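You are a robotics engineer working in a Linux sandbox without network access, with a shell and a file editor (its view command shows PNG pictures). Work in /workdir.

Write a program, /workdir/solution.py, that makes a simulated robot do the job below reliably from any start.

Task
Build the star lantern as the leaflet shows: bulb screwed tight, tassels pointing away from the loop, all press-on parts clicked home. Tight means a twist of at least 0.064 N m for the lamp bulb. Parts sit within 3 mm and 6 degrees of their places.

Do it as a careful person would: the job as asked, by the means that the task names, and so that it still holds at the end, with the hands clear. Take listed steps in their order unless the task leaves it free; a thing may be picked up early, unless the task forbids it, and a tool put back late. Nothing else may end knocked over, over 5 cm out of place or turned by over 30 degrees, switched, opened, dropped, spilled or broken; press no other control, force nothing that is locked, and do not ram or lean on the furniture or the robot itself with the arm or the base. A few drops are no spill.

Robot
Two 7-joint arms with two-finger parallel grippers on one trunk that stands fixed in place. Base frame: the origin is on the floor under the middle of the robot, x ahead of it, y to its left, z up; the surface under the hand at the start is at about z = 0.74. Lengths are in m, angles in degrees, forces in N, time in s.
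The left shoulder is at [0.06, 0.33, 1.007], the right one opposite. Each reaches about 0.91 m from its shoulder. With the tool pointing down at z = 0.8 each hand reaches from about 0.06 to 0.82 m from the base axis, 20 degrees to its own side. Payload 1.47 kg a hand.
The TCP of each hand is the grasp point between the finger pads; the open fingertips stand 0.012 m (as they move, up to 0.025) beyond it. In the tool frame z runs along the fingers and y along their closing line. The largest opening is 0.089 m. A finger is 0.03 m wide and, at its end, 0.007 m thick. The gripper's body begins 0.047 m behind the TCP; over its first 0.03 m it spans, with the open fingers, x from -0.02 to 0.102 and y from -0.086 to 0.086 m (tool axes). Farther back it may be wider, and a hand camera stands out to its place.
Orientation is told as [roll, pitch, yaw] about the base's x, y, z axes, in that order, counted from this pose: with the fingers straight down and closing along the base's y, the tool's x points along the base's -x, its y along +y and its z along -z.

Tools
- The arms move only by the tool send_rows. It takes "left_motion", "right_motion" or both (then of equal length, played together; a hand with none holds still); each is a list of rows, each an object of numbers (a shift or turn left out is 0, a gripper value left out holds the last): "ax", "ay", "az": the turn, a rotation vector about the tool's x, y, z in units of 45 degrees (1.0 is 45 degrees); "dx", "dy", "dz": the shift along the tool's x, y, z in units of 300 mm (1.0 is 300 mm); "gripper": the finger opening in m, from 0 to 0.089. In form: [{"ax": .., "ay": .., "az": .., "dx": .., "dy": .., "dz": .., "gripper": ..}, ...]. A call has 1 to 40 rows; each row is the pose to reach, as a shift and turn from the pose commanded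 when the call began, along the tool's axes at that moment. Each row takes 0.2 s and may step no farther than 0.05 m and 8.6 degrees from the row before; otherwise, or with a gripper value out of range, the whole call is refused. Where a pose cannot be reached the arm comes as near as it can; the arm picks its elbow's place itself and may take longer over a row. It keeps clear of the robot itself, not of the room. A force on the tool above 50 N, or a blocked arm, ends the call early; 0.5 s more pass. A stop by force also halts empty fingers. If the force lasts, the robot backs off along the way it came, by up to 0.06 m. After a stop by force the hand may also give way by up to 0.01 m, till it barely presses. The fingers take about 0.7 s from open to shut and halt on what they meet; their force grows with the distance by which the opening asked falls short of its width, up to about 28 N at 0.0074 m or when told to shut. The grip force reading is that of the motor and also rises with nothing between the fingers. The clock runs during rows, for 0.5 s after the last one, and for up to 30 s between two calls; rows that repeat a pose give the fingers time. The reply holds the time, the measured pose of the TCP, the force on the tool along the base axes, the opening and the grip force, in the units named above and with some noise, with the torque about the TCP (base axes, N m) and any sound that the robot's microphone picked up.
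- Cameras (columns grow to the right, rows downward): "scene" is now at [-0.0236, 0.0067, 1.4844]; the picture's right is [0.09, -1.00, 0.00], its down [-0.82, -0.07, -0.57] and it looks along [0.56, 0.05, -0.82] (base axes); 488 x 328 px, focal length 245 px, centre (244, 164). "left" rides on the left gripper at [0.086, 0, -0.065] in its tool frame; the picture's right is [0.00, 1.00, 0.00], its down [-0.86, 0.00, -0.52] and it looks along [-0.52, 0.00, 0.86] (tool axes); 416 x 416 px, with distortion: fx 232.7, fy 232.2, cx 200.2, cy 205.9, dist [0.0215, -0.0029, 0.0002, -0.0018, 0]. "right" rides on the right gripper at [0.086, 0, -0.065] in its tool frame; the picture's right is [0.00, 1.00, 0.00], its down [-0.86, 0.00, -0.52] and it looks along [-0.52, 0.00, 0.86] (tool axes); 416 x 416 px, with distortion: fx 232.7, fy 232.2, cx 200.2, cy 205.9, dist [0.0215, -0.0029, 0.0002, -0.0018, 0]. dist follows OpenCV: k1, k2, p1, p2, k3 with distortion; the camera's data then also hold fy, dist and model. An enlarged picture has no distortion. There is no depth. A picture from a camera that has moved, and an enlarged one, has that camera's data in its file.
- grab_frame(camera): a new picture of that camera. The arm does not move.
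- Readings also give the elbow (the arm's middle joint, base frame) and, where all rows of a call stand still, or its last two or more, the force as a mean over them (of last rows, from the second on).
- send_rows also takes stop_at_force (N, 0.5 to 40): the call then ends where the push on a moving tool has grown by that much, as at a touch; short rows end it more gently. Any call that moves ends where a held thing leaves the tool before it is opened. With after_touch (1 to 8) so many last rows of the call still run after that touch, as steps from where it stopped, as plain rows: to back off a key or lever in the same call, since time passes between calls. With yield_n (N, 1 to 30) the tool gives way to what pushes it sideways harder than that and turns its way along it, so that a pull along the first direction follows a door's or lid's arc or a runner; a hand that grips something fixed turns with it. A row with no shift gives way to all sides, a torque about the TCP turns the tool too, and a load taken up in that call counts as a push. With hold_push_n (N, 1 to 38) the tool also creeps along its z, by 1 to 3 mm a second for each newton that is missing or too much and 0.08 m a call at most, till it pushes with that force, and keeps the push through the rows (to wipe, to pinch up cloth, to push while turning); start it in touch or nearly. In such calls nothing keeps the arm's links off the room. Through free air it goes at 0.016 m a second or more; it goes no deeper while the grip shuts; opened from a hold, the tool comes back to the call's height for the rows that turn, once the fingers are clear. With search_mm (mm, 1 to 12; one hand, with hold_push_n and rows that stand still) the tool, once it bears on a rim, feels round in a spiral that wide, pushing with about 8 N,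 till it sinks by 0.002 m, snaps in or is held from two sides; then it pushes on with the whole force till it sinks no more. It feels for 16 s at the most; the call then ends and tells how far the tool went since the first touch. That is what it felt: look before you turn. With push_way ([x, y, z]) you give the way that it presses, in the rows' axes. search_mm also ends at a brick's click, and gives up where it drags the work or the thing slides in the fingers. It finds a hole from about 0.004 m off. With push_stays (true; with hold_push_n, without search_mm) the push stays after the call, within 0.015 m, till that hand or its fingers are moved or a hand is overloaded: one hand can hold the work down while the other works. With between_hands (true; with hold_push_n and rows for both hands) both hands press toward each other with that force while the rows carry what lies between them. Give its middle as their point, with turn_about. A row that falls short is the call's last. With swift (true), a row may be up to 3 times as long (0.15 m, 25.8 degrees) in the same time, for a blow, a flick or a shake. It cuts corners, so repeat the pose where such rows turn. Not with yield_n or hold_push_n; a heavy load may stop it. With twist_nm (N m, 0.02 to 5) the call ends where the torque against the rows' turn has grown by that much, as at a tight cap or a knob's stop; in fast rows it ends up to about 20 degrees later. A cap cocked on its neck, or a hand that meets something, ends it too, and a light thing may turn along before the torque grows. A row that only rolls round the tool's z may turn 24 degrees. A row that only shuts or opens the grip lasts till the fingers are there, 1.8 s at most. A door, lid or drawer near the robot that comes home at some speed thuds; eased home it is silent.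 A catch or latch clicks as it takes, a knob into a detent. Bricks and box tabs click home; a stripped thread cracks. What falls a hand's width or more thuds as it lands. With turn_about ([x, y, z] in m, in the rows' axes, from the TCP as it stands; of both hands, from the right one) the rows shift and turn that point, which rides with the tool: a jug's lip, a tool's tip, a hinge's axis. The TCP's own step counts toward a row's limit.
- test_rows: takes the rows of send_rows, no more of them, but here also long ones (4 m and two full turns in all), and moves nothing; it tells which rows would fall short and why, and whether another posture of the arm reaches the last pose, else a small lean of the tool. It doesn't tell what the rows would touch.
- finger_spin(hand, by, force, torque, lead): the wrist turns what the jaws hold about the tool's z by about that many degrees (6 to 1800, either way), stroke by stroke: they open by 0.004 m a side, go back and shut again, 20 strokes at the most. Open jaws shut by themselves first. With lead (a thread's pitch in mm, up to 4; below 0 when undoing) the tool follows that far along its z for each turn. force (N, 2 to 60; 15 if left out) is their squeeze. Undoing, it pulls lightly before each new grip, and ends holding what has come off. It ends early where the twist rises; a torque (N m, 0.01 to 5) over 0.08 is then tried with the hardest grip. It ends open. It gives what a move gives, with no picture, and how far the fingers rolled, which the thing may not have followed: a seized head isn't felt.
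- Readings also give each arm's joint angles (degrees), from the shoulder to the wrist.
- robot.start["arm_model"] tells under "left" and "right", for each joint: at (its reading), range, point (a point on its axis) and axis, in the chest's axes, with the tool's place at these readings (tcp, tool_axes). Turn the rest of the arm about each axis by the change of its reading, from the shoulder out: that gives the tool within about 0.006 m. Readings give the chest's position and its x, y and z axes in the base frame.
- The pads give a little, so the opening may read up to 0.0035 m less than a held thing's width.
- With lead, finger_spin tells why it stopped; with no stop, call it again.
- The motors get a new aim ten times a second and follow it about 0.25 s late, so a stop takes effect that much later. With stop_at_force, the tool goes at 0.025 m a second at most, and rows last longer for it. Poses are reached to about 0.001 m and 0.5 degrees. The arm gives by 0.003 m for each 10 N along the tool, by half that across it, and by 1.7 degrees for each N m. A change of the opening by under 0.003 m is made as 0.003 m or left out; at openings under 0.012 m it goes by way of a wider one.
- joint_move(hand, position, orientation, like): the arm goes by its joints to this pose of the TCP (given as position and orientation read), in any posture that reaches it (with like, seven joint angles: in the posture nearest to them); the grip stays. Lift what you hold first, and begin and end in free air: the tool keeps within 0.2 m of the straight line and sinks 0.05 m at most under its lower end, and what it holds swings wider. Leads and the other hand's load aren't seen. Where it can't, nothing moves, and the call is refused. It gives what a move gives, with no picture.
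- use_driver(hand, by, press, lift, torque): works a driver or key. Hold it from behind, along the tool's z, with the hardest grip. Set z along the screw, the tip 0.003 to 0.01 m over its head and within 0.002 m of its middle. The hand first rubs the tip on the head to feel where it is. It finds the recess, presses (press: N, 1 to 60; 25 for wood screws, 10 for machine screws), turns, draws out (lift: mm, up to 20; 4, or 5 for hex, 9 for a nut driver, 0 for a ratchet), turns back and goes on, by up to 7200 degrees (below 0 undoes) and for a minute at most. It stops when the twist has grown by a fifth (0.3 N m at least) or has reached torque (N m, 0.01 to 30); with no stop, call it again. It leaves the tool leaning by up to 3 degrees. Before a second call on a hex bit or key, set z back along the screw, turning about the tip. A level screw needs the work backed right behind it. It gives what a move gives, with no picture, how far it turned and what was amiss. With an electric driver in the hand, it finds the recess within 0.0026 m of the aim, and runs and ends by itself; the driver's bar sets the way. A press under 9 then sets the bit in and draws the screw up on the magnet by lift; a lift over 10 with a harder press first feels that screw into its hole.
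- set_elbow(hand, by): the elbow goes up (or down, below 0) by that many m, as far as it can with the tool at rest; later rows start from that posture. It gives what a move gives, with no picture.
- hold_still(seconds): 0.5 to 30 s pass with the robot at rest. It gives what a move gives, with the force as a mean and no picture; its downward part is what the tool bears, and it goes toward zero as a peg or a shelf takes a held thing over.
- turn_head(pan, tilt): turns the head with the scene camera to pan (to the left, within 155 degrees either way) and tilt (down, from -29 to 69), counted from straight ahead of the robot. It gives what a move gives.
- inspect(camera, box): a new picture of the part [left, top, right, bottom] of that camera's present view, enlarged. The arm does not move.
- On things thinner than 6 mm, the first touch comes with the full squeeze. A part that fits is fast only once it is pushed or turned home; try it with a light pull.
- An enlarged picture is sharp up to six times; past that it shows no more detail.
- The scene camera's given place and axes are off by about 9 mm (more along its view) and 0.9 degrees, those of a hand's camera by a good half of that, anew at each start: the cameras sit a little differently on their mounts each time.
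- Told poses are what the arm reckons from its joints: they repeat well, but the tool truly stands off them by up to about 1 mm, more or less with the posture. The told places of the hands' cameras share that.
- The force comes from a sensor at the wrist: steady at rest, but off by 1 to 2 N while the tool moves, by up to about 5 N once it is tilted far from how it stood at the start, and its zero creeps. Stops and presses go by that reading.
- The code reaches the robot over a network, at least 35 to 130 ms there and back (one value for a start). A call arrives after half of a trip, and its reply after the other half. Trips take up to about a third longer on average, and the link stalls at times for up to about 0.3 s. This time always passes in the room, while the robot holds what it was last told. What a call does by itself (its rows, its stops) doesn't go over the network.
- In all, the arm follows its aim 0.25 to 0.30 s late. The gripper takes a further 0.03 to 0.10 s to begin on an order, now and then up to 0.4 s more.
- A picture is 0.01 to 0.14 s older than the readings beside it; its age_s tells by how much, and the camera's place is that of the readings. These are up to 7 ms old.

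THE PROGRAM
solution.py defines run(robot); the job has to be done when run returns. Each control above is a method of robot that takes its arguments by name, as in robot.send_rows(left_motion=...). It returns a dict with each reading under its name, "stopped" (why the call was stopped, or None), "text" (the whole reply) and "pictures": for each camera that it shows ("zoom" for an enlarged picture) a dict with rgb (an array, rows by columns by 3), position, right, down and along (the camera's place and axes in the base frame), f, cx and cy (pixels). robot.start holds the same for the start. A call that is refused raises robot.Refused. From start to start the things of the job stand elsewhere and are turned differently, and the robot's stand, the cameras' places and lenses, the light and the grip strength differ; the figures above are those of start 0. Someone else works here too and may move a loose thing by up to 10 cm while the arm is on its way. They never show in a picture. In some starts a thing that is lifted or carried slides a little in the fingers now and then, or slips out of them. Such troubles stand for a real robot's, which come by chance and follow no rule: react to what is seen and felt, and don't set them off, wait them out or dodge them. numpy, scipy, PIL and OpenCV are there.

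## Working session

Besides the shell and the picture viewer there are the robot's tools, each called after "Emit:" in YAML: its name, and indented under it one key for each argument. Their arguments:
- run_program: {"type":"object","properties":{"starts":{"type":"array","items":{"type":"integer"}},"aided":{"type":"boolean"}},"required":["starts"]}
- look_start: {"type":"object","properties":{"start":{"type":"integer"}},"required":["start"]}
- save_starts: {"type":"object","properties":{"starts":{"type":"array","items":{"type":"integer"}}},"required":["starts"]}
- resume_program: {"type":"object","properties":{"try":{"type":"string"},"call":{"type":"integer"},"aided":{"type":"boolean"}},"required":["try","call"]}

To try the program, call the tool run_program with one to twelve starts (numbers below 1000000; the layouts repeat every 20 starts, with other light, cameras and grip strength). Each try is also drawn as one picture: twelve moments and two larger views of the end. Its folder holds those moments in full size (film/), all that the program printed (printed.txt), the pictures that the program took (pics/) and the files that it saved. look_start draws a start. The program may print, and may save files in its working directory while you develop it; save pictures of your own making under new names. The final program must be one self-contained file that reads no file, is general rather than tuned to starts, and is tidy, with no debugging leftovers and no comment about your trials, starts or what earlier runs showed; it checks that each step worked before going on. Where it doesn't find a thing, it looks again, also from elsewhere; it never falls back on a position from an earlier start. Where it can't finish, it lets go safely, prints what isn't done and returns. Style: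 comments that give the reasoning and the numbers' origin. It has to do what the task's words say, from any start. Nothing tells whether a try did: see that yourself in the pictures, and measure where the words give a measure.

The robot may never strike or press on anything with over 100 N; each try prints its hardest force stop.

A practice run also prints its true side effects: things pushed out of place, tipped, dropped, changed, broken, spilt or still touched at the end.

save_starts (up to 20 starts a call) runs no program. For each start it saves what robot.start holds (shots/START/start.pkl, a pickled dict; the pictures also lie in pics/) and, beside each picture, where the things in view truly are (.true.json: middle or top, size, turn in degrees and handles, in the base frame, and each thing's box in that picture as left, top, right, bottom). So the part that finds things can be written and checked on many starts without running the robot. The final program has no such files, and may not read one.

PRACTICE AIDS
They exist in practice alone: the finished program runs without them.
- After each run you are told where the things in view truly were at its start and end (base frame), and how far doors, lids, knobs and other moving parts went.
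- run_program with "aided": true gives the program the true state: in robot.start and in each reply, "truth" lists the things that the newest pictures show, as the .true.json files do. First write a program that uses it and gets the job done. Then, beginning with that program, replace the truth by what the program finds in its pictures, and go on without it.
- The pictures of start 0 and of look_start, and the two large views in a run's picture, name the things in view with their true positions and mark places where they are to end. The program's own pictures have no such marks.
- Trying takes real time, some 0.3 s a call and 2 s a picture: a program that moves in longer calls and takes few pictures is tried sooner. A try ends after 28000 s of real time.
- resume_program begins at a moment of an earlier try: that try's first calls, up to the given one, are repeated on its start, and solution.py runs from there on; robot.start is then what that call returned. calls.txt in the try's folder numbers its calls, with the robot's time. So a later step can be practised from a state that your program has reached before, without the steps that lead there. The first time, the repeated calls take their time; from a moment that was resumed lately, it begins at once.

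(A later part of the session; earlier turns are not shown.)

View /workdir/runs/057_start407/film.png

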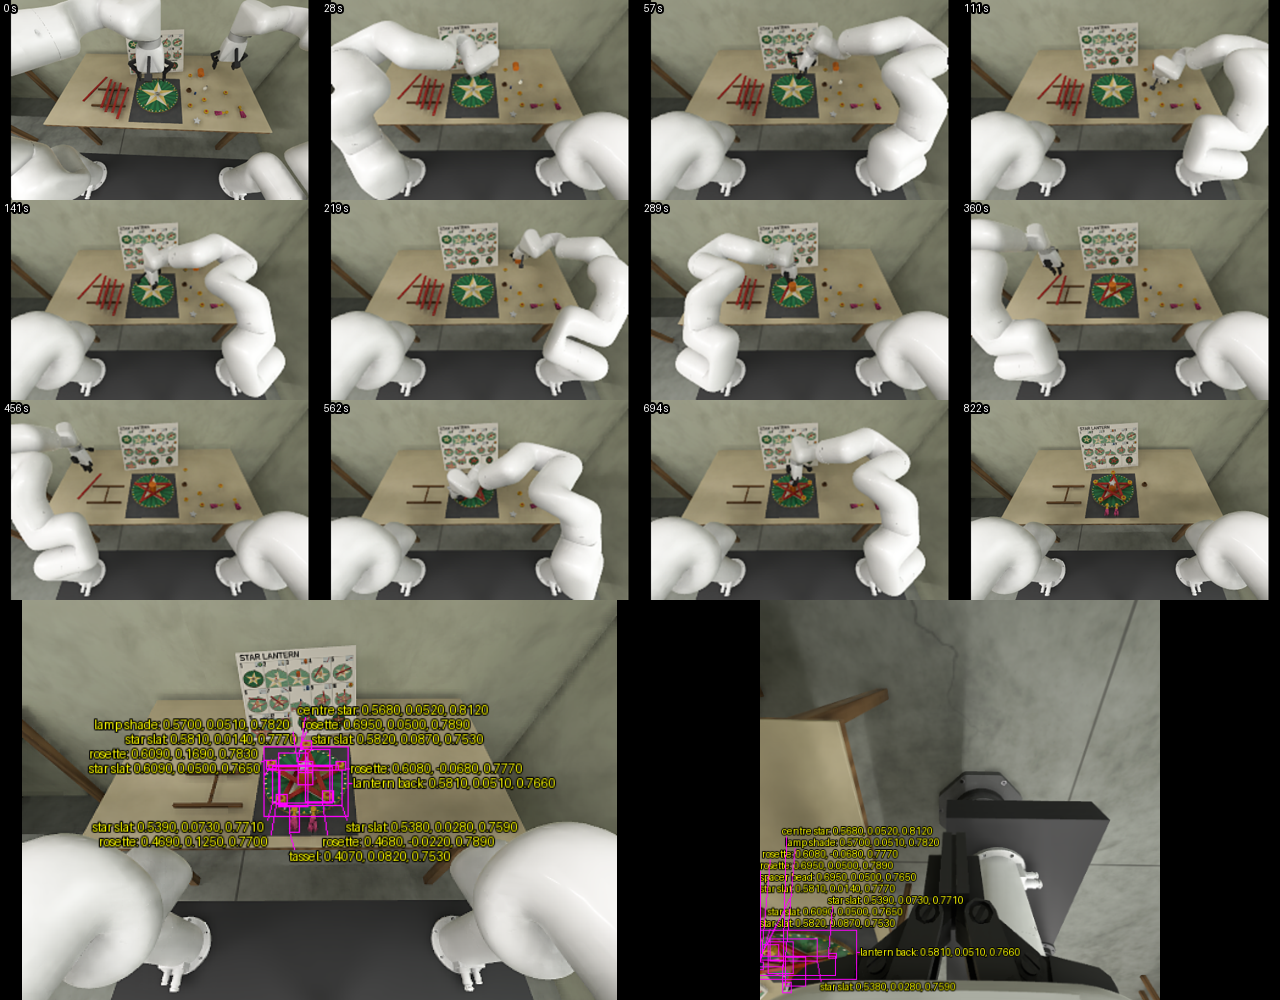

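View /workdir/runs/057_start407/pics/486_zoom.png

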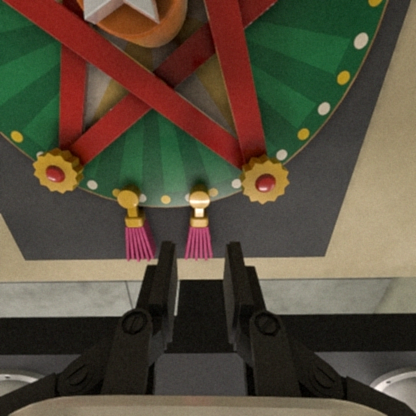

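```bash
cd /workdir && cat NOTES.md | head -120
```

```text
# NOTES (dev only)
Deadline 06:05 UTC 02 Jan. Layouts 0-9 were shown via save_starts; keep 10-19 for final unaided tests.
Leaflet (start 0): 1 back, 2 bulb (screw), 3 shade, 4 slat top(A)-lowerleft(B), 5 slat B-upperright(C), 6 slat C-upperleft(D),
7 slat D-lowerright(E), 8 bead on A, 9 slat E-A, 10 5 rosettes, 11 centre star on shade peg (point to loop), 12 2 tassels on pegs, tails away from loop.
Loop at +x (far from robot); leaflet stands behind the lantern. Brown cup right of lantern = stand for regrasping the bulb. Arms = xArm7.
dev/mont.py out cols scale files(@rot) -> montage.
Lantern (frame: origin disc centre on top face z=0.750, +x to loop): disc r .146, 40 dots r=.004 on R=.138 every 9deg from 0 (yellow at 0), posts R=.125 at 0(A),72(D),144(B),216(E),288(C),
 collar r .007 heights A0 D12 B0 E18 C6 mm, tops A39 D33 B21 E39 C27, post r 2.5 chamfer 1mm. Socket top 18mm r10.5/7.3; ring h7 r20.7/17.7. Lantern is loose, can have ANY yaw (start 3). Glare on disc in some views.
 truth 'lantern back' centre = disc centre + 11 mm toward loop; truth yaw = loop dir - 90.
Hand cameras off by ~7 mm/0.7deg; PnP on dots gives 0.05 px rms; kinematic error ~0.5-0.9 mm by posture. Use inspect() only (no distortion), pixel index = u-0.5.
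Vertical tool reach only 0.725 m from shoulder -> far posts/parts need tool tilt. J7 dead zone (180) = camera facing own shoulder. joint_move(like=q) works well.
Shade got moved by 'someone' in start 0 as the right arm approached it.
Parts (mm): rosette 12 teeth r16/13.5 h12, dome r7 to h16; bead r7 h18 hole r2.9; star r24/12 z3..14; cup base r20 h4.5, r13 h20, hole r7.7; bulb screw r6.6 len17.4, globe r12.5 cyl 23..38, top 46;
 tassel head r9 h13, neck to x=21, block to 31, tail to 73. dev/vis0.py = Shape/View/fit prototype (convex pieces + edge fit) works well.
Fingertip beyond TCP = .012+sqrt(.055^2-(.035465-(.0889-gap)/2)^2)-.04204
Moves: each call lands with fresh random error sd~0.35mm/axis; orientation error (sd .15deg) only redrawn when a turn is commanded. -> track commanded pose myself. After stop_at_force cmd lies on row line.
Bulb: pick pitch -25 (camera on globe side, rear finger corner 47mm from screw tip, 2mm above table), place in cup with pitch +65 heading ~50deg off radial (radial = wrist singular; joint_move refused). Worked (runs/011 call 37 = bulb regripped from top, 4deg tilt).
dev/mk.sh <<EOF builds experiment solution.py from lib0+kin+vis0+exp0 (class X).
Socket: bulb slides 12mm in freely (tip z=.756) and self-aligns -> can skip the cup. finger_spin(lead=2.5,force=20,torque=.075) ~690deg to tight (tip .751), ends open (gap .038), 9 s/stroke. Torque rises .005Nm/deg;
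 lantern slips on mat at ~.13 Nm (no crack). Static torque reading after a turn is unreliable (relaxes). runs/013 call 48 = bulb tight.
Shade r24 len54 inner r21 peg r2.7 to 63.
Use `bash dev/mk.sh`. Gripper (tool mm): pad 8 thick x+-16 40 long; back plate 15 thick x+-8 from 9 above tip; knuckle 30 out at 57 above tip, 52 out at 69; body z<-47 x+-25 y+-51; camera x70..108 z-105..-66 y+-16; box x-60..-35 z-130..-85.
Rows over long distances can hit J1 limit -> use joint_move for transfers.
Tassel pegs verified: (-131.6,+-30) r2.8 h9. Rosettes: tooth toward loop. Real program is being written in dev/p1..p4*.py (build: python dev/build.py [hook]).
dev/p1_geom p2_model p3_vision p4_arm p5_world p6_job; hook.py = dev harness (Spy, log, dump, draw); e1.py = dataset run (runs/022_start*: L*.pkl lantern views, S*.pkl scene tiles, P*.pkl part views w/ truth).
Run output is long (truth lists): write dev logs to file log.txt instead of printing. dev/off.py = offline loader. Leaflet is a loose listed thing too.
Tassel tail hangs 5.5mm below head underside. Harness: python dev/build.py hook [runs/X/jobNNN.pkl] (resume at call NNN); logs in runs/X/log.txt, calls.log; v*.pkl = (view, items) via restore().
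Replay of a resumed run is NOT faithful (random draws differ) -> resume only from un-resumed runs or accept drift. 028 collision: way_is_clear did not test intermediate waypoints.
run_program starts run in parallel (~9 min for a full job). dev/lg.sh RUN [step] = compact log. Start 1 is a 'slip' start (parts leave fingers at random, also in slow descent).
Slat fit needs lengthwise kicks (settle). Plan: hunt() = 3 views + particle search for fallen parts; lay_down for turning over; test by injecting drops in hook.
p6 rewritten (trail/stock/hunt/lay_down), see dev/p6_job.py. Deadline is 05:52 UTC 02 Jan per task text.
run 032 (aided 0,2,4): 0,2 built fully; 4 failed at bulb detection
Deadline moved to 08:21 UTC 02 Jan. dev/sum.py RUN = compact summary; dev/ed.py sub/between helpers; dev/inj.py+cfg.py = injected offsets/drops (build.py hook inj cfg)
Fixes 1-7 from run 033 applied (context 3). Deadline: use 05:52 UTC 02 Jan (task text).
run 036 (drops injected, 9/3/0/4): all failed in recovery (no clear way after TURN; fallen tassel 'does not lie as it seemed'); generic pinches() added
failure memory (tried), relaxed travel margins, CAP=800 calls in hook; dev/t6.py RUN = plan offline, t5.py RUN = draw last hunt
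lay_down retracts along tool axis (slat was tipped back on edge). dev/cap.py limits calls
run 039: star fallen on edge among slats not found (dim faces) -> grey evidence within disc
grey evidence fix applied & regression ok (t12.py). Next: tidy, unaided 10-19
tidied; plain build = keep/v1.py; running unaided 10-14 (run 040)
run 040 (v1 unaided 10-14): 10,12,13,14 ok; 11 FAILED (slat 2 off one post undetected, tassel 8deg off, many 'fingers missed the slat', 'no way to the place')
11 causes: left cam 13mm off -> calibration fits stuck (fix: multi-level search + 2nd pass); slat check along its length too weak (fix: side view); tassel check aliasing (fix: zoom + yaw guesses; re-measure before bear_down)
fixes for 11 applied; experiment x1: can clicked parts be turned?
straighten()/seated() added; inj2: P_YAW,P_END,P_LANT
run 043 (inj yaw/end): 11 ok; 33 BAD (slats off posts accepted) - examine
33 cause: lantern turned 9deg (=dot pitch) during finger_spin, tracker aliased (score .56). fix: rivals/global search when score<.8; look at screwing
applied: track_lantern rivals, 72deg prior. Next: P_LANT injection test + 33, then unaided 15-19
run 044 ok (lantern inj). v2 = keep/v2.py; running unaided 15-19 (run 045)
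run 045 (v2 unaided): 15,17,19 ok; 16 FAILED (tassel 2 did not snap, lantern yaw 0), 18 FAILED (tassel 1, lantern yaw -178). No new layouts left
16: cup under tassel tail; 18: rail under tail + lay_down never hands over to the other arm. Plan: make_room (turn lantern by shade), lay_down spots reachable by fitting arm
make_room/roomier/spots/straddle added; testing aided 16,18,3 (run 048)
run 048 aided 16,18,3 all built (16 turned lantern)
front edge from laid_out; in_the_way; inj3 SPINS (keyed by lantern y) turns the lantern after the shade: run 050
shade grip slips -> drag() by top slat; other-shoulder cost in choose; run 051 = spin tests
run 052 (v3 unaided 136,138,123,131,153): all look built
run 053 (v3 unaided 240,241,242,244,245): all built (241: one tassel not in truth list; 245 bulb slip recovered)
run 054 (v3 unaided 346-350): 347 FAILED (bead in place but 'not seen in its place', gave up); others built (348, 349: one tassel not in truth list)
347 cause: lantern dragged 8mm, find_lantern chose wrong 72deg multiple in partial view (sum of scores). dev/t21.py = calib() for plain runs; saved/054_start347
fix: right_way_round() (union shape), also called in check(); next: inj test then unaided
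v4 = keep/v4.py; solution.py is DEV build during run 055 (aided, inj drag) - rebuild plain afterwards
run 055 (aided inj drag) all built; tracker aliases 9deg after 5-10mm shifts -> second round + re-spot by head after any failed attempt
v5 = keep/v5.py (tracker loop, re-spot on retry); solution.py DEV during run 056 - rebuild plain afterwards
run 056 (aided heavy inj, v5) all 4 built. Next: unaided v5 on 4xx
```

Emit:
run_program:
  starts: [419,416,418,403,411]

```text
start 419: the program ran to its end; ended at 1181 s after 571 calls; force stops 0; side effects: none; picture: runs/058_start419/film.png
truly, at the start (base frame, m): lantern back middle [0.529, 0.0, 0.766], turned -90.0 degrees; star slat middle [0.487, 0.207, 0.757], turned 4.0 degrees; star slat middle [0.525, 0.262, 0.757], turned -4.0 degrees; star slat middle [0.487, 0.315, 0.757], turned 0.0 degrees; star slat middle [0.479, 0.359, 0.757], turned 0.0 degrees; star slat middle [0.586, 0.436, 0.754], turned 13.0 degrees; spacer bead middle [0.674, -0.255, 0.749], turned 4.0 degrees; rosette middle [0.59, -0.324, 0.748], turned -27.0 degrees; rosette middle [0.295, -0.111, 0.749], turned -68.0 degrees; rosette middle [0.53, -0.301, 0.748], turned -154.0 degrees; rosette middle [0.362, -0.221, 0.748], turned 56.0 degrees; rosette middle [0.311, -0.279, 0.748], turned 121.0 degrees; lamp bulb middle [0.476, -0.226, 0.752], turned 144.0 degrees; lamp shade middle [0.734, -0.388, 0.764], turned 81.0 degrees; centre star middle [0.632, -0.472, 0.747], turned 132.0 degrees; tassel middle [0.416, -0.301, 0.749], turned 60.0 degrees
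truly, at the end (base frame, m): lantern back middle [0.525, 0.0, 0.766], turned -90.0 degrees; star slat middle [0.526, 0.037, 0.753], turned -18.0 degrees; star slat middle [0.483, -0.022, 0.759], turned -54.0 degrees; star slat middle [0.552, 0.0, 0.765], turned -90.0 degrees; star slat middle [0.483, 0.023, 0.771], turned -126.0 degrees; star slat middle [0.526, -0.036, 0.777], turned -162.0 degrees; spacer bead middle [0.639, 0.0, 0.765], turned 34.0 degrees; rosette middle [0.552, 0.119, 0.783], turned -30.0 degrees; rosette middle [0.639, 0.001, 0.789], turned -149.0 degrees; rosette middle [0.552, -0.118, 0.777], turned -150.0 degrees; rosette middle [0.412, 0.074, 0.77], turned 60.0 degrees; rosette middle [0.413, -0.073, 0.789], turned -180.0 degrees; lamp bulb middle [0.514, 0.0, 0.774], turned 174.0 degrees; lamp shade middle [0.514, 0.0, 0.782], turned -74.0 degrees; centre star middle [0.514, -0.002, 0.812], turned -162.0 degrees; tassel middle [0.351, 0.03, 0.753], turned -91.0 degrees
tassel 2: the tassel slipped out of the fingers
tassel 2: the tassel has to be laid down anew first
tassel 2: the tassel slipped out of the fingers
tassel 2: the tassel has to be laid down anew first
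tassel 2: the tassel has to be laid down anew first
The lantern is built.

start 416: the program ran to its end; ended at 907 s after 477 calls; force stops 0; side effects: none; picture: runs/058_start416/film.png
truly, at the start (base frame, m): lantern back middle [0.529, -0.009, 0.766], turned 0.0 degrees; star slat middle [0.511, 0.214, 0.757], turned -4.0 degrees; star slat middle [0.517, 0.277, 0.757], turned -3.0 degrees; star slat middle [0.487, 0.315, 0.757], turned 0.0 degrees; star slat middle [0.515, 0.357, 0.757], turned 2.0 degrees; star slat middle [0.524, 0.409, 0.757], turned 4.0 degrees; spacer bead middle [0.34, -0.081, 0.751], turned -107.0 degrees; rosette middle [0.631, -0.249, 0.748], turned 123.0 degrees; rosette middle [0.557, -0.277, 0.748], turned -70.0 degrees; rosette middle [0.514, -0.396, 0.748], turned 171.0 degrees; rosette middle [0.328, -0.15, 0.75], turned -58.0 degrees; rosette middle [0.315, -0.473, 0.748], turned -64.0 degrees; lamp bulb middle [0.633, -0.198, 0.752], turned -58.0 degrees; lamp shade middle [0.485, -0.459, 0.764], turned -8.0 degrees; centre star middle [0.6, -0.469, 0.747], turned -159.0 degrees; tassel middle [0.486, -0.245, 0.749], turned -164.0 degrees
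truly, at the end (base frame, m): lantern back middle [0.535, -0.009, 0.766], turned -12.0 degrees; star slat middle [0.499, 0.0, 0.753], turned -120.0 degrees; star slat middle [0.548, -0.055, 0.759], turned -155.0 degrees; star slat middle [0.541, 0.019, 0.765], turned -12.0 degrees; star slat middle [0.504, -0.045, 0.771], turned -48.0 degrees; star slat middle [0.571, -0.015, 0.777], turned 96.0 degrees; spacer bead middle [0.558, 0.103, 0.765], turned 152.0 degrees; rosette middle [0.44, -0.104, 0.77], turned 168.0 degrees; rosette middle [0.657, -0.006, 0.777], turned -131.0 degrees; rosette middle [0.424, 0.043, 0.783], turned -103.0 degrees; rosette middle [0.558, 0.103, 0.789], turned -132.0 degrees; rosette middle [0.584, -0.133, 0.789], turned 48.0 degrees; lamp bulb middle [0.533, -0.019, 0.774], turned -78.0 degrees; lamp shade middle [0.533, -0.019, 0.782], turned -88.0 degrees; centre star middle [0.534, -0.021, 0.812], turned -155.0 degrees; tassel middle [0.469, -0.173, 0.753], turned -13.0 degrees
The lantern is built.

start 418: the program ran to its end; ended at 1033 s after 547 calls; force stops 0; side effects: none; picture: runs/058_start418/film.png
truly, at the start (base frame, m): lantern back middle [0.57, 0.091, 0.766], turned -178.0 degrees; star slat middle [0.586, 0.286, 0.757], turned 2.0 degrees; star slat middle [0.591, 0.329, 0.757], turned 2.0 degrees; star slat middle [0.587, 0.365, 0.757], turned 0.0 degrees; star slat middle [0.583, 0.41, 0.757], turned 4.0 degrees; star slat middle [0.577, 0.497, 0.743], turned -5.0 degrees; spacer bead middle [0.536, -0.166, 0.749], turned -170.0 degrees; rosette middle [0.738, -0.232, 0.748], turned 136.0 degrees; rosette middle [0.505, -0.22, 0.748], turned 26.0 degrees; rosette middle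 [0.434, -0.347, 0.748], turned -66.0 degrees; rosette middle [0.64, -0.288, 0.748], turned 116.0 degrees; rosette middle [0.606, -0.153, 0.748], turned -104.0 degrees; lamp bulb middle [0.73, -0.316, 0.752], turned 59.0 degrees; lamp shade middle [0.775, -0.133, 0.765], turned -99.0 degrees; centre star middle [0.604, -0.396, 0.747], turned 75.0 degrees; tassel middle [0.503, -0.307, 0.749], turned 148.0 degrees
truly, at the end (base frame, m): lantern back middle [0.571, 0.093, 0.766], turned -179.0 degrees; star slat middle [0.608, 0.093, 0.753], turned -108.0 degrees; star slat middle [0.548, 0.135, 0.759], turned 36.0 degrees; star slat middle [0.571, 0.066, 0.765], turned 0.0 degrees; star slat middle [0.593, 0.136, 0.771], turned -35.0 degrees; star slat middle [0.534, 0.092, 0.777], turned -72.0 degrees; spacer bead middle [0.572, -0.021, 0.765], turned -142.0 degrees; rosette middle [0.452, 0.064, 0.777], turned -179.0 degrees; rosette middle [0.643, 0.206, 0.77], turned 151.0 degrees; rosette middle [0.496, 0.205, 0.789], turned -149.0 degrees; rosette middle [0.69, 0.067, 0.783], turned 90.0 degrees; rosette middle [0.572, -0.021, 0.789], turned -90.0 degrees; lamp bulb middle [0.571, 0.104, 0.774], turned 160.0 degrees; lamp shade middle [0.571, 0.104, 0.782], turned 179.0 degrees; centre star middle [0.571, 0.102, 0.812], turned -180.0 degrees; tassel middle [0.6, 0.267, 0.753], turned 180.0 degrees
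shade: the shade has to be laid down anew first
tassel 2: the tassel has to be laid down anew first
The lantern is built.

start 403: the program ran to its end; ended at 837 s after 476 calls; force stops 0; side effects: none; picture: runs/058_start403/film.png
truly, at the start (base frame, m): lantern back middle [0.479, -0.043, 0.766], turned -167.0 degrees; star slat middle [0.429, 0.177, 0.757], turned 0.0 degrees; star slat middle [0.436, 0.218, 0.757], turned 0.0 degrees; star slat middle [0.437, 0.265, 0.757], turned 0.0 degrees; star slat middle [0.391, 0.301, 0.757], turned 0.0 degrees; star slat middle [0.396, 0.375, 0.755], turned -15.0 degrees; spacer bead middle [0.286, -0.282, 0.749], turned 66.0 degrees; rosette middle [0.29, -0.446, 0.748], turned -170.0 degrees; rosette middle [0.454, -0.313, 0.748], turned -126.0 degrees; rosette middle [0.563, -0.518, 0.748], turned 90.0 degrees; rosette middle [0.506, -0.48, 0.748], turned 169.0 degrees; rosette middle [0.257, -0.127, 0.75], turned -99.0 degrees; lamp bulb middle [0.279, -0.346, 0.752], turned 154.0 degrees; lamp shade middle [0.408, -0.448, 0.764], turned -140.0 degrees; centre star middle [0.352, -0.539, 0.747], turned -62.0 degrees; tassel middle [0.646, -0.37, 0.749], turned 28.0 degrees
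truly, at the end (base frame, m): lantern back middle [0.477, -0.045, 0.766], turned -167.0 degrees; star slat middle [0.513, -0.038, 0.753], turned -96.0 degrees; star slat middle [0.445, -0.009, 0.759], turned 49.0 degrees; star slat middle [0.483, -0.072, 0.765], turned 12.0 degrees; star slat middle [0.49, 0.001, 0.771], turned -23.0 degrees; star slat middle [0.441, -0.054, 0.777], turned -59.0 degrees; rosette middle [0.599, -0.046, 0.783], turned -48.0 degrees; rosette middle [0.524, 0.081, 0.77], turned -137.0 degrees; rosette middle [0.38, 0.049, 0.789], turned 103.0 degrees; rosette middle [0.367, -0.097, 0.777], turned -138.0 degrees; rosette middle [0.501, -0.156, 0.789], turned -167.0 degrees; lamp shade middle [0.474, -0.034, 0.782], turned 132.0 degrees; centre star middle [0.475, -0.032, 0.812], turned -24.0 degrees; tassel middle [0.41, 0.119, 0.753], turned -168.0 degrees; tassel middle [0.468, 0.132, 0.753], turned -167.0 degrees
slat 5: the slat has to be laid down anew first
The lantern is built.

start 411: the program ran to its end; ended at 898 s after 488 calls; force stops 0; side effects: none; picture: runs/058_start411/film.png
truly, at the start (base frame, m): lantern back middle [0.529, 0.05, 0.766], turned -90.0 degrees; star slat middle [0.479, 0.277, 0.757], turned 0.0 degrees; star slat middle [0.483, 0.321, 0.757], turned 0.0 degrees; star slat middle [0.487, 0.365, 0.757], turned 0.0 degrees; star slat middle [0.451, 0.399, 0.757], turned 1.0 degrees; star slat middle [0.437, 0.493, 0.743], turned 11.0 degrees; spacer bead middle [0.678, -0.293, 0.749], turned -106.0 degrees; rosette middle [0.532, -0.287, 0.748], turned -172.0 degrees; rosette middle [0.672, -0.157, 0.748], turned -84.0 degrees; rosette middle [0.316, -0.306, 0.748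], turned 139.0 degrees; rosette middle [0.334, 0.13, 0.75], turned 65.0 degrees; rosette middle [0.436, -0.369, 0.748], turned 177.0 degrees; lamp bulb middle [0.441, -0.316, 0.752], turned 12.0 degrees; lamp shade middle [0.64, -0.241, 0.764], turned -178.0 degrees; centre star middle [0.495, -0.205, 0.747], turned -169.0 degrees; tassel middle [0.369, -0.221, 0.749], turned 84.0 degrees
truly, at the end (base frame, m): lantern back middle [0.527, 0.052, 0.766], turned -90.0 degrees; star slat middle [0.529, 0.088, 0.753], turned -18.0 degrees; star slat middle [0.485, 0.029, 0.759], turned -54.0 degrees; star slat middle [0.555, 0.051, 0.765], turned -90.0 degrees; star slat middle [0.485, 0.075, 0.771], turned -127.0 degrees; star slat middle [0.528, 0.015, 0.777], turned 17.0 degrees; spacer bead middle [0.642, 0.051, 0.765], turned -121.0 degrees; rosette middle [0.554, -0.067, 0.777], turned -150.0 degrees; rosette middle [0.416, 0.126, 0.77], turned -31.0 degrees; rosette middle [0.556, 0.171, 0.783], turned 90.0 degrees; rosette middle [0.641, 0.051, 0.789], turned -30.0 degrees; rosette middle [0.415, -0.02, 0.789], turned 179.0 degrees; lamp shade middle [0.516, 0.052, 0.782], turned -120.0 degrees; centre star middle [0.517, 0.05, 0.812], turned -163.0 degrees; tassel middle [0.354, 0.083, 0.753], turned -90.0 degrees; tassel middle [0.353, 0.024, 0.753], turned -92.0 degrees
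The lantern is built.
```

```bash
cd /workdir; for s in 419 416 418 403 411; do echo $s; ls runs/058_start$s/pics | grep png | tail -4 | tr '\n' ' '; echo; ls runs/058_start$s/film | tr '\n' ' '; echo; done; head -5 runs/058_start403/calls.txt; grep -n -i "finger_spin" runs/058_start*/calls.txt | cut -c1-330
```

```text
419
593_zoom.png 594_zoom.png 597_zoom.png 605_zoom.png 
00_0s.png 01_29s.png 02_62s.png 03_137s.png 04_225s.png 05_283s.png 06_359s.png 07_457s.png 08_565s.png 09_778s.png 10_987s.png 11_1181s.png 
416
494_zoom.png 495_zoom.png 498_zoom.png 508_zoom.png 
00_0s.png 01_33s.png 02_63s.png 03_119s.png 04_171s.png 05_251s.png 06_314s.png 07_393s.png 08_500s.png 09_618s.png 10_765s.png 11_907s.png 
418
571_zoom.png 572_zoom.png 575_zoom.png 582_zoom.png 
00_0s.png 01_28s.png 02_58s.png 03_122s.png 04_169s.png 05_255s.png 06_321s.png 07_399s.png 08_497s.png 09_699s.png 10_873s.png 11_1033s.png 
403
494_zoom.png 495_zoom.png 498_zoom.png 506_zoom.png 
00_0s.png 01_28s.png 02_59s.png 03_113s.png 04_144s.png 05_244s.png 06_286s.png 07_352s.png 08_443s.png 09_551s.png 10_680s.png 11_837s.png 
411
505_zoom.png 506_zoom.png 509_zoom.png 517_zoom.png 
00_0s.png 01_29s.png 02_61s.png 03_118s.png 04_175s.png 05_262s.png 06_315s.png 07_390s.png 08_485s.png 09_606s.png 10_750s.png 11_898s.png 
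1 0.1 s inspect
2 0.1 s inspect
3 0.3 s inspect
4 3.1 s joint_move
5 5.0 s joint_move
runs/058_start403/calls.txt:70:70 178.6 s finger_spin
runs/058_start403/calls.txt:71:71 212.5 s finger_spin
runs/058_start411/calls.txt:68:68 175.1 s finger_spin
runs/058_start411/calls.txt:69:69 210.7 s finger_spin
runs/058_start416/calls.txt:68:68 171.5 s finger_spin
runs/058_start416/calls.txt:69:69 207.4 s finger_spin
runs/058_start418/calls.txt:69:69 169.4 s finger_spin
runs/058_start418/calls.txt:70:70 204.8 s finger_spin
runs/058_start419/calls.txt:67:67 178.0 s finger_spin
runs/058_start419/calls.txt:68:68 212.9 s finger_spin
```

```bash
cd /workdir && python - <<'EOF'
import glob, cv2, numpy as np
rows=[]
for s in (419,416,418):
    fs=sorted(glob.glob(f'runs/058_start{s}/pics/*_zoom.png'))[-3:]
    row=[]
    for f in fs:
        im=cv2.resize(cv2.imread(f),(416,416))
        cv2.putText(im,f'{s} '+f.split('/')[-1],(4,16),0,0.55,(0,255,255),2)
        row.append(im)
    rows.append(np.hstack(row))
cv2.imwrite('pics/ends058.png',np.vstack(rows))
EOF
```

```text
(no output)
```

View /workdir/pics/ends058.png

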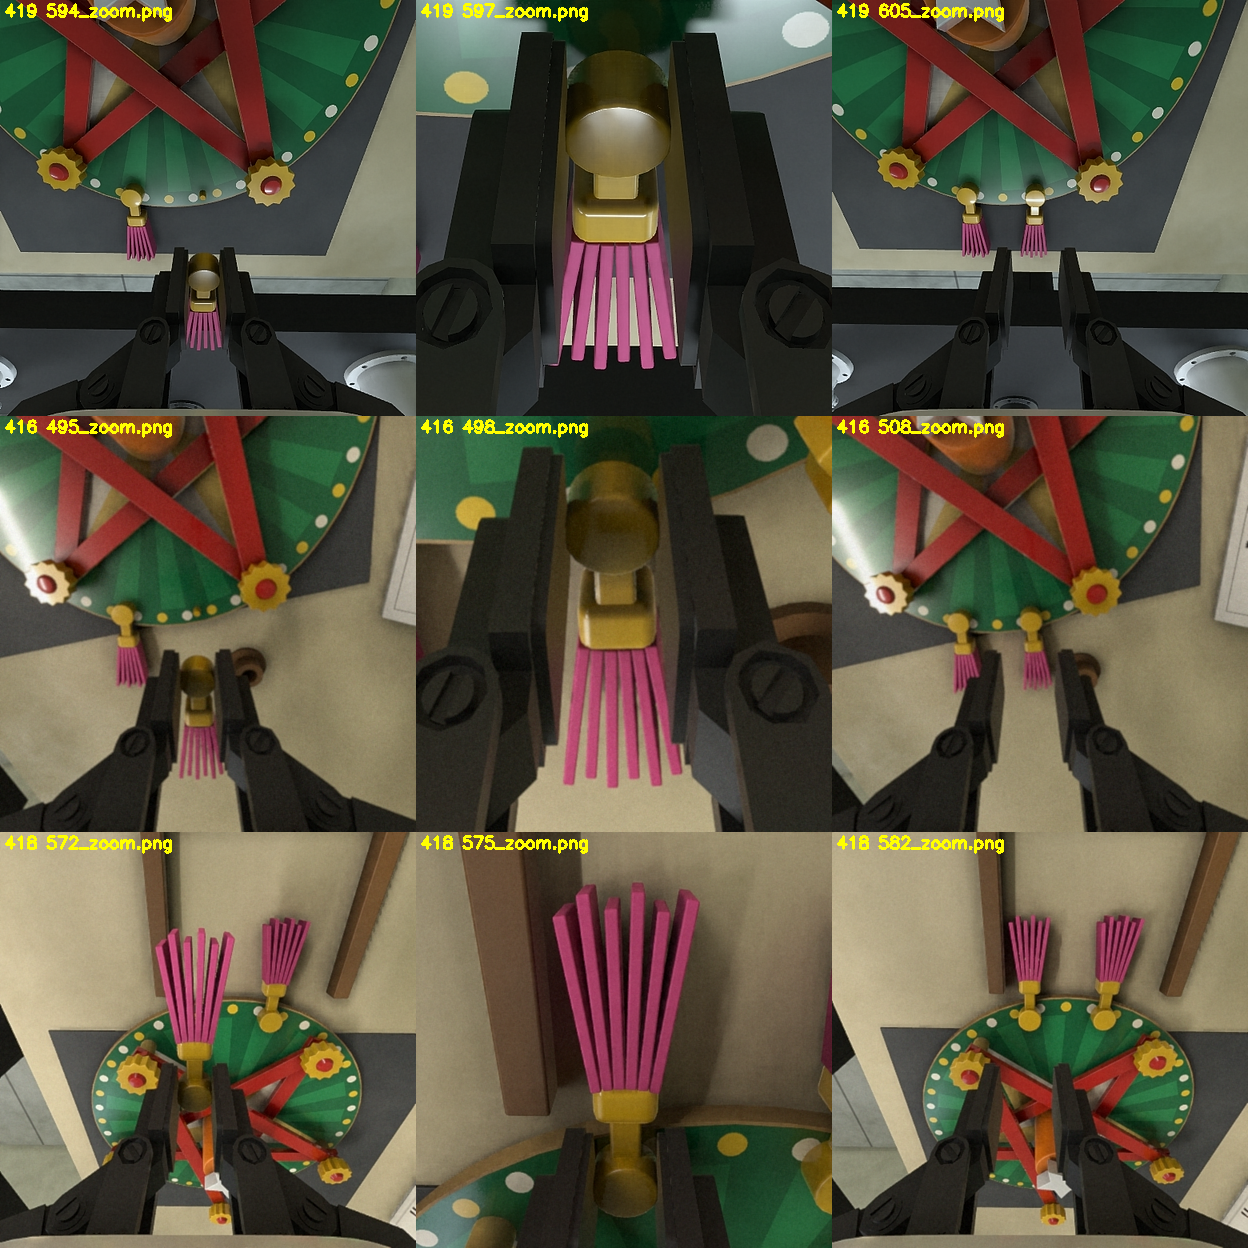

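```bash
cd /workdir && sed -n 66,80p runs/058_start403/calls.txt; ls runs/058_start403/pics | grep png | awk -F_ '$1>60 && $1<95' | tr '\n' ' '; echo; cat dev/t15.py; ls runs/058_start403/pics | grep png | awk -F_ '$1>245 && $1<330' | tr '\n' ' '
```

```text
66 145.0 s joint_move
67 145.1 s inspect
68 146.2 s send_rows
69 150.7 s send_rows
70 178.6 s finger_spin
71 212.5 s finger_spin
72 213.7 s send_rows
73 213.8 s inspect
74 216.9 s send_rows
75 219.6 s joint_move
76 219.6 s inspect
77 221.3 s send_rows
78 222.3 s send_rows
79 222.4 s inspect
80 223.3 s send_rows
062_zoom.png 070_zoom.png 071_zoom.png 077_zoom.png 083_zoom.png 091_zoom.png 094_zoom.png 
# contact sheet of a plain run's pictures: RUN from to [step] [cols] [width]
exec(open('/workdir/dev/off.py').read())
import os
run,a,b=sys.argv[1],int(sys.argv[2]),int(sys.argv[3]); k,cols,w=(list(map(int,sys.argv[4:]))+[1,6,208][len(sys.argv)-4:])
fs=sorted(glob.glob(f'runs/{run}/pics/*_zoom.png'),key=lambda f:int(os.path.basename(f).split('_')[0]))
fs=[f for f in fs if a<=int(os.path.basename(f).split('_')[0])<=b][::k]
sheet([label(cv2.resize(np.array(Image.open(f).convert('RGB')),(w,w),interpolation=cv2.INTER_AREA),os.path.basename(f).split('_')[0]) for f in fs],cols)
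print(len(fs))
248_zoom.png 251_zoom.png 266_zoom.png 267_zoom.png 271_zoom.png 273_zoom.png 275_zoom.png 278_zoom.png 281_zoom.png 287_zoom.png 294_zoom.png 299_zoom.png 302_zoom.png 309_zoom.png 310_zoom.png 313_zoom.png 319_zoom.png 322_zoom.png 325_zoom.png 
```

```bash
cd /workdir && python - <<'EOF'
import glob, cv2, os, numpy as np
def pics(s,a,b):
    fs=sorted(glob.glob(f'runs/058_start{s}/pics/*_zoom.png'))
    return [f for f in fs if a<=int(os.path.basename(f).split('_')[0])<=b]
sel=[(403,f) for f in pics(403,77,77)]+[(411,f) for f in pics(411,73,76)[:1]]+[(403,f) for f in pics(403,275,313)]
ims=[]
for s,f in sel[:12]:
    im=cv2.resize(cv2.imread(f),(312,312),interpolation=cv2.INTER_AREA)
    cv2.putText(im,f'{s} '+f.split('/')[-1],(4,16),0,0.5,(0,255,255),2)
    ims.append(im)
while len(ims)%4: ims.append(np.zeros_like(ims[0]))
cv2.imwrite('pics/hidden058.png',np.vstack([np.hstack(ims[i:i+4]) for i in range(0,len(ims),4)]))
EOF
```

```text
(no output)
```

View /workdir/pics/hidden058.png

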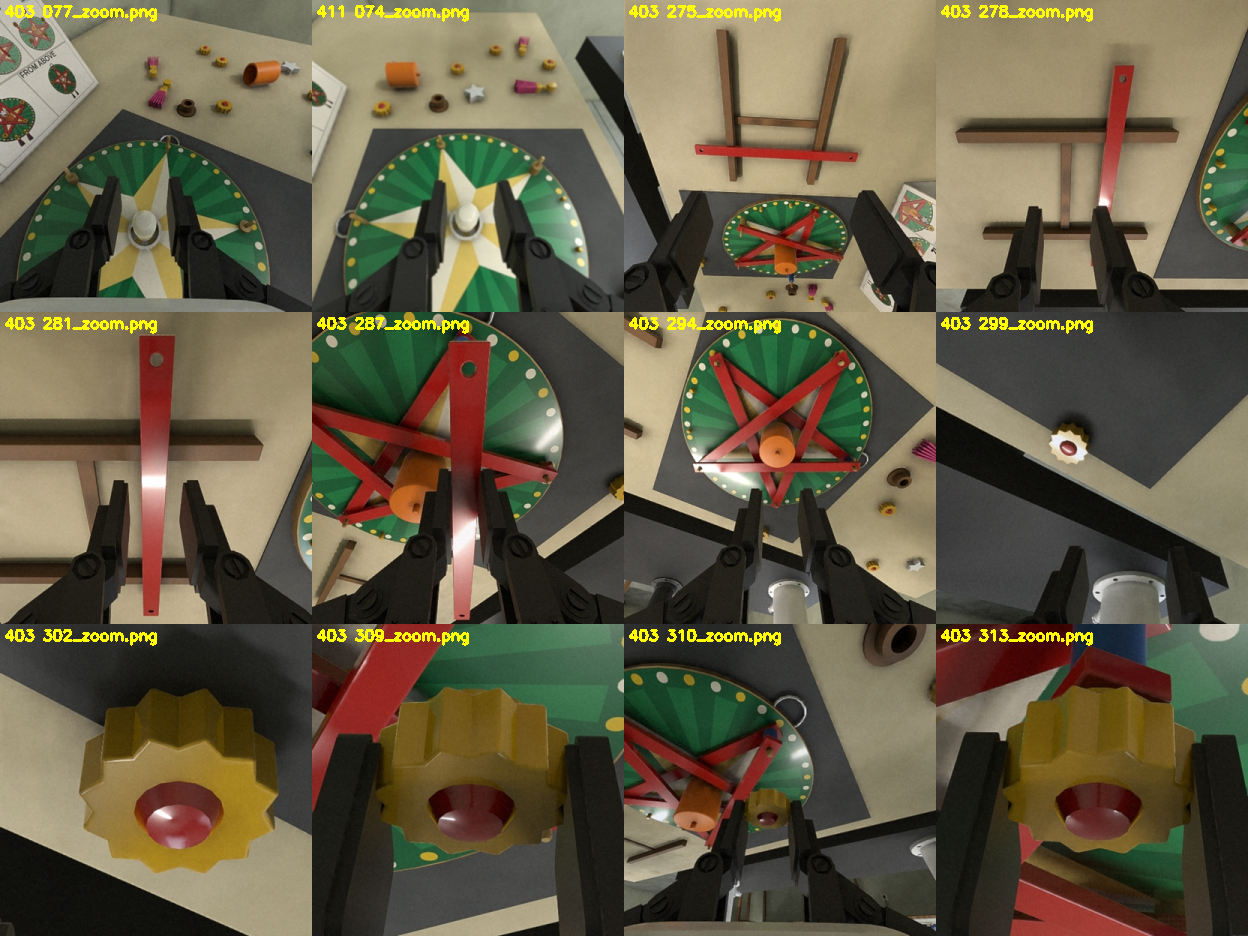

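Emit:
run_program:
  starts: [400,401,402,404,405]

```text
start 400: the program ran to its end; ended at 842 s after 468 calls; force stops 0; side effects: none; picture: runs/059_start400/film.png
truly, at the start (base frame, m): lantern back middle [0.529, 0.1, 0.766], turned -90.0 degrees; star slat middle [0.49, 0.31, 0.757], turned 4.0 degrees; star slat middle [0.51, 0.364, 0.757], turned -1.0 degrees; star slat middle [0.487, 0.415, 0.757], turned 0.0 degrees; star slat middle [0.475, 0.458, 0.757], turned -5.0 degrees; star slat middle [0.449, 0.521, 0.757], turned -5.0 degrees; spacer bead middle [0.642, -0.13, 0.749], turned -30.0 degrees; rosette middle [0.338, 0.037, 0.75], turned -17.0 degrees; rosette middle [0.448, -0.099, 0.748], turned -77.0 degrees; rosette middle [0.594, -0.211, 0.748], turned -70.0 degrees; rosette middle [0.446, -0.164, 0.748], turned 123.0 degrees; rosette middle [0.534, -0.336, 0.748], turned 105.0 degrees; lamp bulb middle [0.364, -0.147, 0.752], turned 95.0 degrees; lamp shade middle [0.675, -0.239, 0.764], turned -62.0 degrees; centre star middle [0.462, -0.232, 0.747], turned 11.0 degrees; tassel middle [0.312, -0.089, 0.75], turned 170.0 degrees
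truly, at the end (base frame, m): lantern back middle [0.53, 0.101, 0.766], turned -90.0 degrees; star slat middle [0.53, 0.137, 0.753], turned -18.0 degrees; star slat middle [0.487, 0.079, 0.759], turned -54.0 degrees; star slat middle [0.557, 0.101, 0.765], turned -90.0 degrees; star slat middle [0.488, 0.124, 0.771], turned -126.0 degrees; star slat middle [0.531, 0.065, 0.777], turned 18.0 degrees; spacer bead middle [0.644, 0.101, 0.765], turned 41.0 degrees; rosette middle [0.644, 0.101, 0.789], turned -60.0 degrees; rosette middle [0.418, 0.175, 0.77], turned -90.0 degrees; rosette middle [0.558, 0.22, 0.783], turned -120.0 degrees; rosette middle [0.557, -0.018, 0.777], turned 149.0 degrees; rosette middle [0.417, 0.028, 0.789], turned -180.0 degrees; lamp bulb middle [0.519, 0.101, 0.774], turned 159.0 degrees; lamp shade middle [0.519, 0.101, 0.782], turned 149.0 degrees; centre star middle [0.521, 0.101, 0.812], turned -91.0 degrees; tassel middle [0.356, 0.131, 0.753], turned -90.0 degrees
The lantern is built.

start 401: the program ran to its end; ended at 841 s after 479 calls; force stops 0; side effects: none; picture: runs/059_start401/film.png
truly, at the start (base frame, m): lantern back middle [0.529, -0.05, 0.766], turned -90.0 degrees; star slat middle [0.451, 0.169, 0.757], turned -9.0 degrees; star slat middle [0.483, 0.221, 0.757], turned 0.0 degrees; star slat middle [0.487, 0.265, 0.757], turned 0.0 degrees; star slat middle [0.479, 0.309, 0.757], turned 0.0 degrees; star slat middle [0.525, 0.374, 0.755], turned -9.0 degrees; rosette middle [0.332, -0.092, 0.75], turned -45.0 degrees; rosette middle [0.496, -0.351, 0.748], turned -74.0 degrees; rosette middle [0.754, -0.41, 0.748], turned -163.0 degrees; rosette middle [0.685, -0.373,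 0.748], turned 86.0 degrees; rosette middle [0.63, -0.464, 0.748], turned 83.0 degrees; lamp bulb middle [0.519, -0.264, 0.752], turned -97.0 degrees; lamp shade middle [0.473, -0.498, 0.764], turned 152.0 degrees; centre star middle [0.629, -0.263, 0.747], turned -79.0 degrees; tassel middle [0.313, -0.306, 0.749], turned 160.0 degrees; tassel middle [0.414, -0.432, 0.749], turned 92.0 degrees
truly, at the end (base frame, m): lantern back middle [0.53, -0.05, 0.766], turned -91.0 degrees; star slat middle [0.532, -0.013, 0.753], turned -19.0 degrees; star slat middle [0.487, -0.072, 0.759], turned -55.0 degrees; star slat middle [0.558, -0.051, 0.765], turned 89.0 degrees; star slat middle [0.488, -0.026, 0.771], turned -127.0 degrees; star slat middle [0.531, -0.087, 0.777], turned -163.0 degrees; rosette middle [0.644, -0.052, 0.789], turned -151.0 degrees; rosette middle [0.419, 0.026, 0.77], turned -31.0 degrees; rosette middle [0.416, -0.121, 0.789], turned 149.0 degrees; rosette middle [0.555, -0.169, 0.777], turned 89.0 degrees; rosette middle [0.56, 0.068, 0.783], turned 89.0 degrees; lamp bulb middle [0.519, -0.05, 0.774], turned -67.0 degrees; lamp shade middle [0.519, -0.05, 0.782], turned -107.0 degrees; centre star middle [0.52, -0.047, 0.812], turned -19.0 degrees; tassel middle [0.356, -0.016, 0.753], turned -91.0 degrees; tassel middle [0.355, -0.078, 0.753], turned -89.0 degrees
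The lantern is built.

start 402: the program ran to its end; ended at 1006 s after 543 calls; force stops 0; side effects: none; picture: runs/059_start402/film.png
truly, at the start (base frame, m): lantern back middle [0.479, 0.05, 0.766], turned -90.0 degrees; star slat middle [0.46, 0.244, 0.743], turned 1.0 degrees; star slat middle [0.426, 0.317, 0.757], turned 3.0 degrees; star slat middle [0.437, 0.365, 0.757], turned 0.0 degrees; star slat middle [0.428, 0.419, 0.757], turned -1.0 degrees; star slat middle [0.426, 0.468, 0.757], turned 0.0 degrees; spacer bead middle [0.623, -0.167, 0.749], turned -133.0 degrees; rosette middle [0.568, -0.155, 0.748], turned 20.0 degrees; rosette middle [0.272, 0.055, 0.75], turned 168.0 degrees; rosette middle [0.449, -0.21, 0.748], turned 155.0 degrees; rosette middle [0.554, -0.225, 0.748], turned -18.0 degrees; rosette middle [0.411, -0.29, 0.748], turned 27.0 degrees; lamp bulb middle [0.392, -0.181, 0.752], turned -89.0 degrees; lamp shade middle [0.288, -0.409, 0.764], turned -75.0 degrees; centre star middle [0.333, -0.311, 0.747], turned 72.0 degrees; tassel middle [0.292, -0.172, 0.749], turned 126.0 degrees
truly, at the end (base frame, m): lantern back middle [0.48, 0.05, 0.766], turned -91.0 degrees; star slat middle [0.481, 0.087, 0.753], turned -19.0 degrees; star slat middle [0.437, 0.028, 0.759], turned -55.0 degrees; star slat middle [0.507, 0.049, 0.765], turned -91.0 degrees; star slat middle [0.438, 0.073, 0.771], turned -127.0 degrees; star slat middle [0.48, 0.013, 0.777], turned 17.0 degrees; spacer bead middle [0.594, 0.048, 0.765], turned -154.0 degrees; rosette middle [0.369, 0.125, 0.77], turned 59.0 degrees; rosette middle [0.594, 0.049, 0.789], turned 89.0 degrees; rosette middle [0.506, -0.069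, 0.777], turned 180.0 degrees; rosette middle [0.509, 0.169, 0.783], turned -31.0 degrees; rosette middle [0.367, -0.022, 0.789], turned 30.0 degrees; lamp shade middle [0.469, 0.05, 0.782], turned 148.0 degrees; centre star middle [0.467, 0.052, 0.812], turned 53.0 degrees; tassel middle [0.306, 0.082, 0.753], turned -90.0 degrees; tassel middle [0.305, 0.023, 0.753], turned -91.0 degrees
slat 5: the slat 5 is not seen in its place
The lantern is built.

start 404: the program ran to its end; ended at 3689 s after 1485 calls; force stops 0; side effects: none; picture: runs/059_start404/film.png
truly, at the start (base frame, m): lantern back middle [0.482, -0.099, 0.766], turned -90.0 degrees; star slat middle [0.395, 0.105, 0.757], turned 6.0 degrees; star slat middle [0.498, 0.162, 0.757], turned 3.0 degrees; star slat middle [0.437, 0.215, 0.757], turned 0.0 degrees; star slat middle [0.429, 0.259, 0.757], turned 0.0 degrees; star slat middle [0.397, 0.319, 0.757], turned 1.0 degrees; rosette middle [0.507, -0.46, 0.748], turned -142.0 degrees; rosette middle [0.529, -0.534, 0.748], turned 98.0 degrees; rosette middle [0.385, -0.494, 0.748], turned 17.0 degrees; rosette middle [0.624, -0.389, 0.748], turned 49.0 degrees; rosette middle [0.484, -0.365, 0.748], turned 56.0 degrees; lamp bulb middle [0.273, -0.396, 0.752], turned 178.0 degrees; lamp shade middle [0.635, -0.516, 0.764], turned -83.0 degrees; centre star middle [0.277, -0.619, 0.747], turned 109.0 degrees; tassel middle [0.434, -0.582, 0.749], turned 164.0 degrees; tassel middle [0.367, -0.386, 0.749], turned 152.0 degrees
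truly, at the end (base frame, m): lantern back middle [0.482, -0.099, 0.766], turned -90.0 degrees; star slat middle [0.395, 0.105, 0.757], turned 6.0 degrees; star slat middle [0.498, 0.162, 0.757], turned 3.0 degrees; star slat middle [0.437, 0.215, 0.757], turned 0.0 degrees; star slat middle [0.429, 0.259, 0.757], turned 0.0 degrees; star slat middle [0.397, 0.319, 0.757], turned 1.0 degrees; rosette middle [0.507, -0.46, 0.748], turned -142.0 degrees; rosette middle [0.529, -0.534, 0.748], turned 98.0 degrees; rosette middle [0.385, -0.494, 0.748], turned 17.0 degrees; rosette middle [0.484, -0.365, 0.748], turned 56.0 degrees; lamp shade middle [0.635, -0.516, 0.764], turned -83.0 degrees; centre star middle [0.277, -0.619, 0.747], turned 109.0 degrees; tassel middle [0.434, -0.582, 0.749], turned 164.0 degrees; tassel middle [0.367, -0.386, 0.749], turned 152.0 degrees
bulb: no way to take a bulb
bulb: the bulb does not lie as it seemed
bulb: the bulb does not lie as it seemed
bulb: the bulb does not lie as it seemed
bulb: the bulb does not lie as it seemed
bulb: the bulb does not lie as it seemed
bulb: the bulb does not lie as it seemed
bulb: the bulb does not lie as it seemed
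bulb: the bulb does not lie as it seemed
bulb: the bulb does not lie as it seemed
bulb: the bulb does not lie as it seemed
bulb: no clear way for the right arm
bulb: no way to take a bulb
bulb: the bulb does not lie as it seemed
bulb: the bulb does not lie as it seemed
Not done: bulb, shade, slat 1, slat 2, slat 3, slat 4, bead, slat 5, rosette 1, rosette 2, rosette 3, rosette 4, rosette 5, star, tassel 1, tassel 2

start 405: the program ran to its end; ended at 1056 s after 541 calls; force stops 0; side effects: none; picture: runs/059_start405/film.png
truly, at the start (base frame, m): lantern back middle [0.49, 0.001, 0.766], turned -89.0 degrees; star slat middle [0.432, 0.198, 0.752], turned -3.0 degrees; star slat middle [0.44, 0.254, 0.757], turned 1.0 degrees; star slat middle [0.424, 0.299, 0.757], turned 0.0 degrees; star slat middle [0.433, 0.351, 0.757], turned -6.0 degrees; star slat middle [0.471, 0.454, 0.743], turned 3.0 degrees; spacer bead middle [0.588, -0.19, 0.749], turned -110.0 degrees; rosette middle [0.381, -0.219, 0.748], turned -144.0 degrees; rosette middle [0.583, -0.261, 0.748], turned -167.0 degrees; rosette middle [0.454, -0.203, 0.748], turned 57.0 degrees; rosette middle [0.296, 0.085, 0.75], turned -166.0 degrees; rosette middle [0.454, -0.433, 0.748], turned 4.0 degrees; lamp bulb middle [0.245, -0.122, 0.752], turned 93.0 degrees; lamp shade middle [0.384, -0.316, 0.764], turned 47.0 degrees; centre star middle [0.564, -0.415, 0.747], turned -124.0 degrees; tassel middle [0.28, -0.32, 0.749], turned 83.0 degrees
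truly, at the end (base frame, m): lantern back middle [0.485, 0.002, 0.766], turned -90.0 degrees; star slat middle [0.486, 0.038, 0.753], turned 162.0 degrees; star slat middle [0.443, -0.021, 0.759], turned -53.0 degrees; star slat middle [0.513, 0.002, 0.765], turned -90.0 degrees; star slat middle [0.443, 0.025, 0.771], turned -126.0 degrees; star slat middle [0.486, -0.035, 0.777], turned -162.0 degrees; spacer bead middle [0.6, 0.002, 0.765], turned -167.0 degrees; rosette middle [0.513, -0.117, 0.777], turned -120.0 degrees; rosette middle [0.512, 0.121, 0.783], turned -178.0 degrees; rosette middle [0.373, 0.075, 0.77], turned 61.0 degrees; rosette middle [0.599, 0.003, 0.789], turned 120.0 degrees; rosette middle [0.373, -0.072, 0.789], turned 1.0 degrees; lamp shade middle [0.474, 0.002, 0.782], turned -89.0 degrees; centre star middle [0.476, 0.002, 0.812], turned -90.0 degrees; tassel middle [0.311, 0.031, 0.753], turned -90.0 degrees; tassel middle [0.311, -0.029, 0.753], turned -89.0 degrees
slat 5: the slat slipped out of the fingers
tassel 2: no way to the place of the tassel 2
The lantern is built.
```

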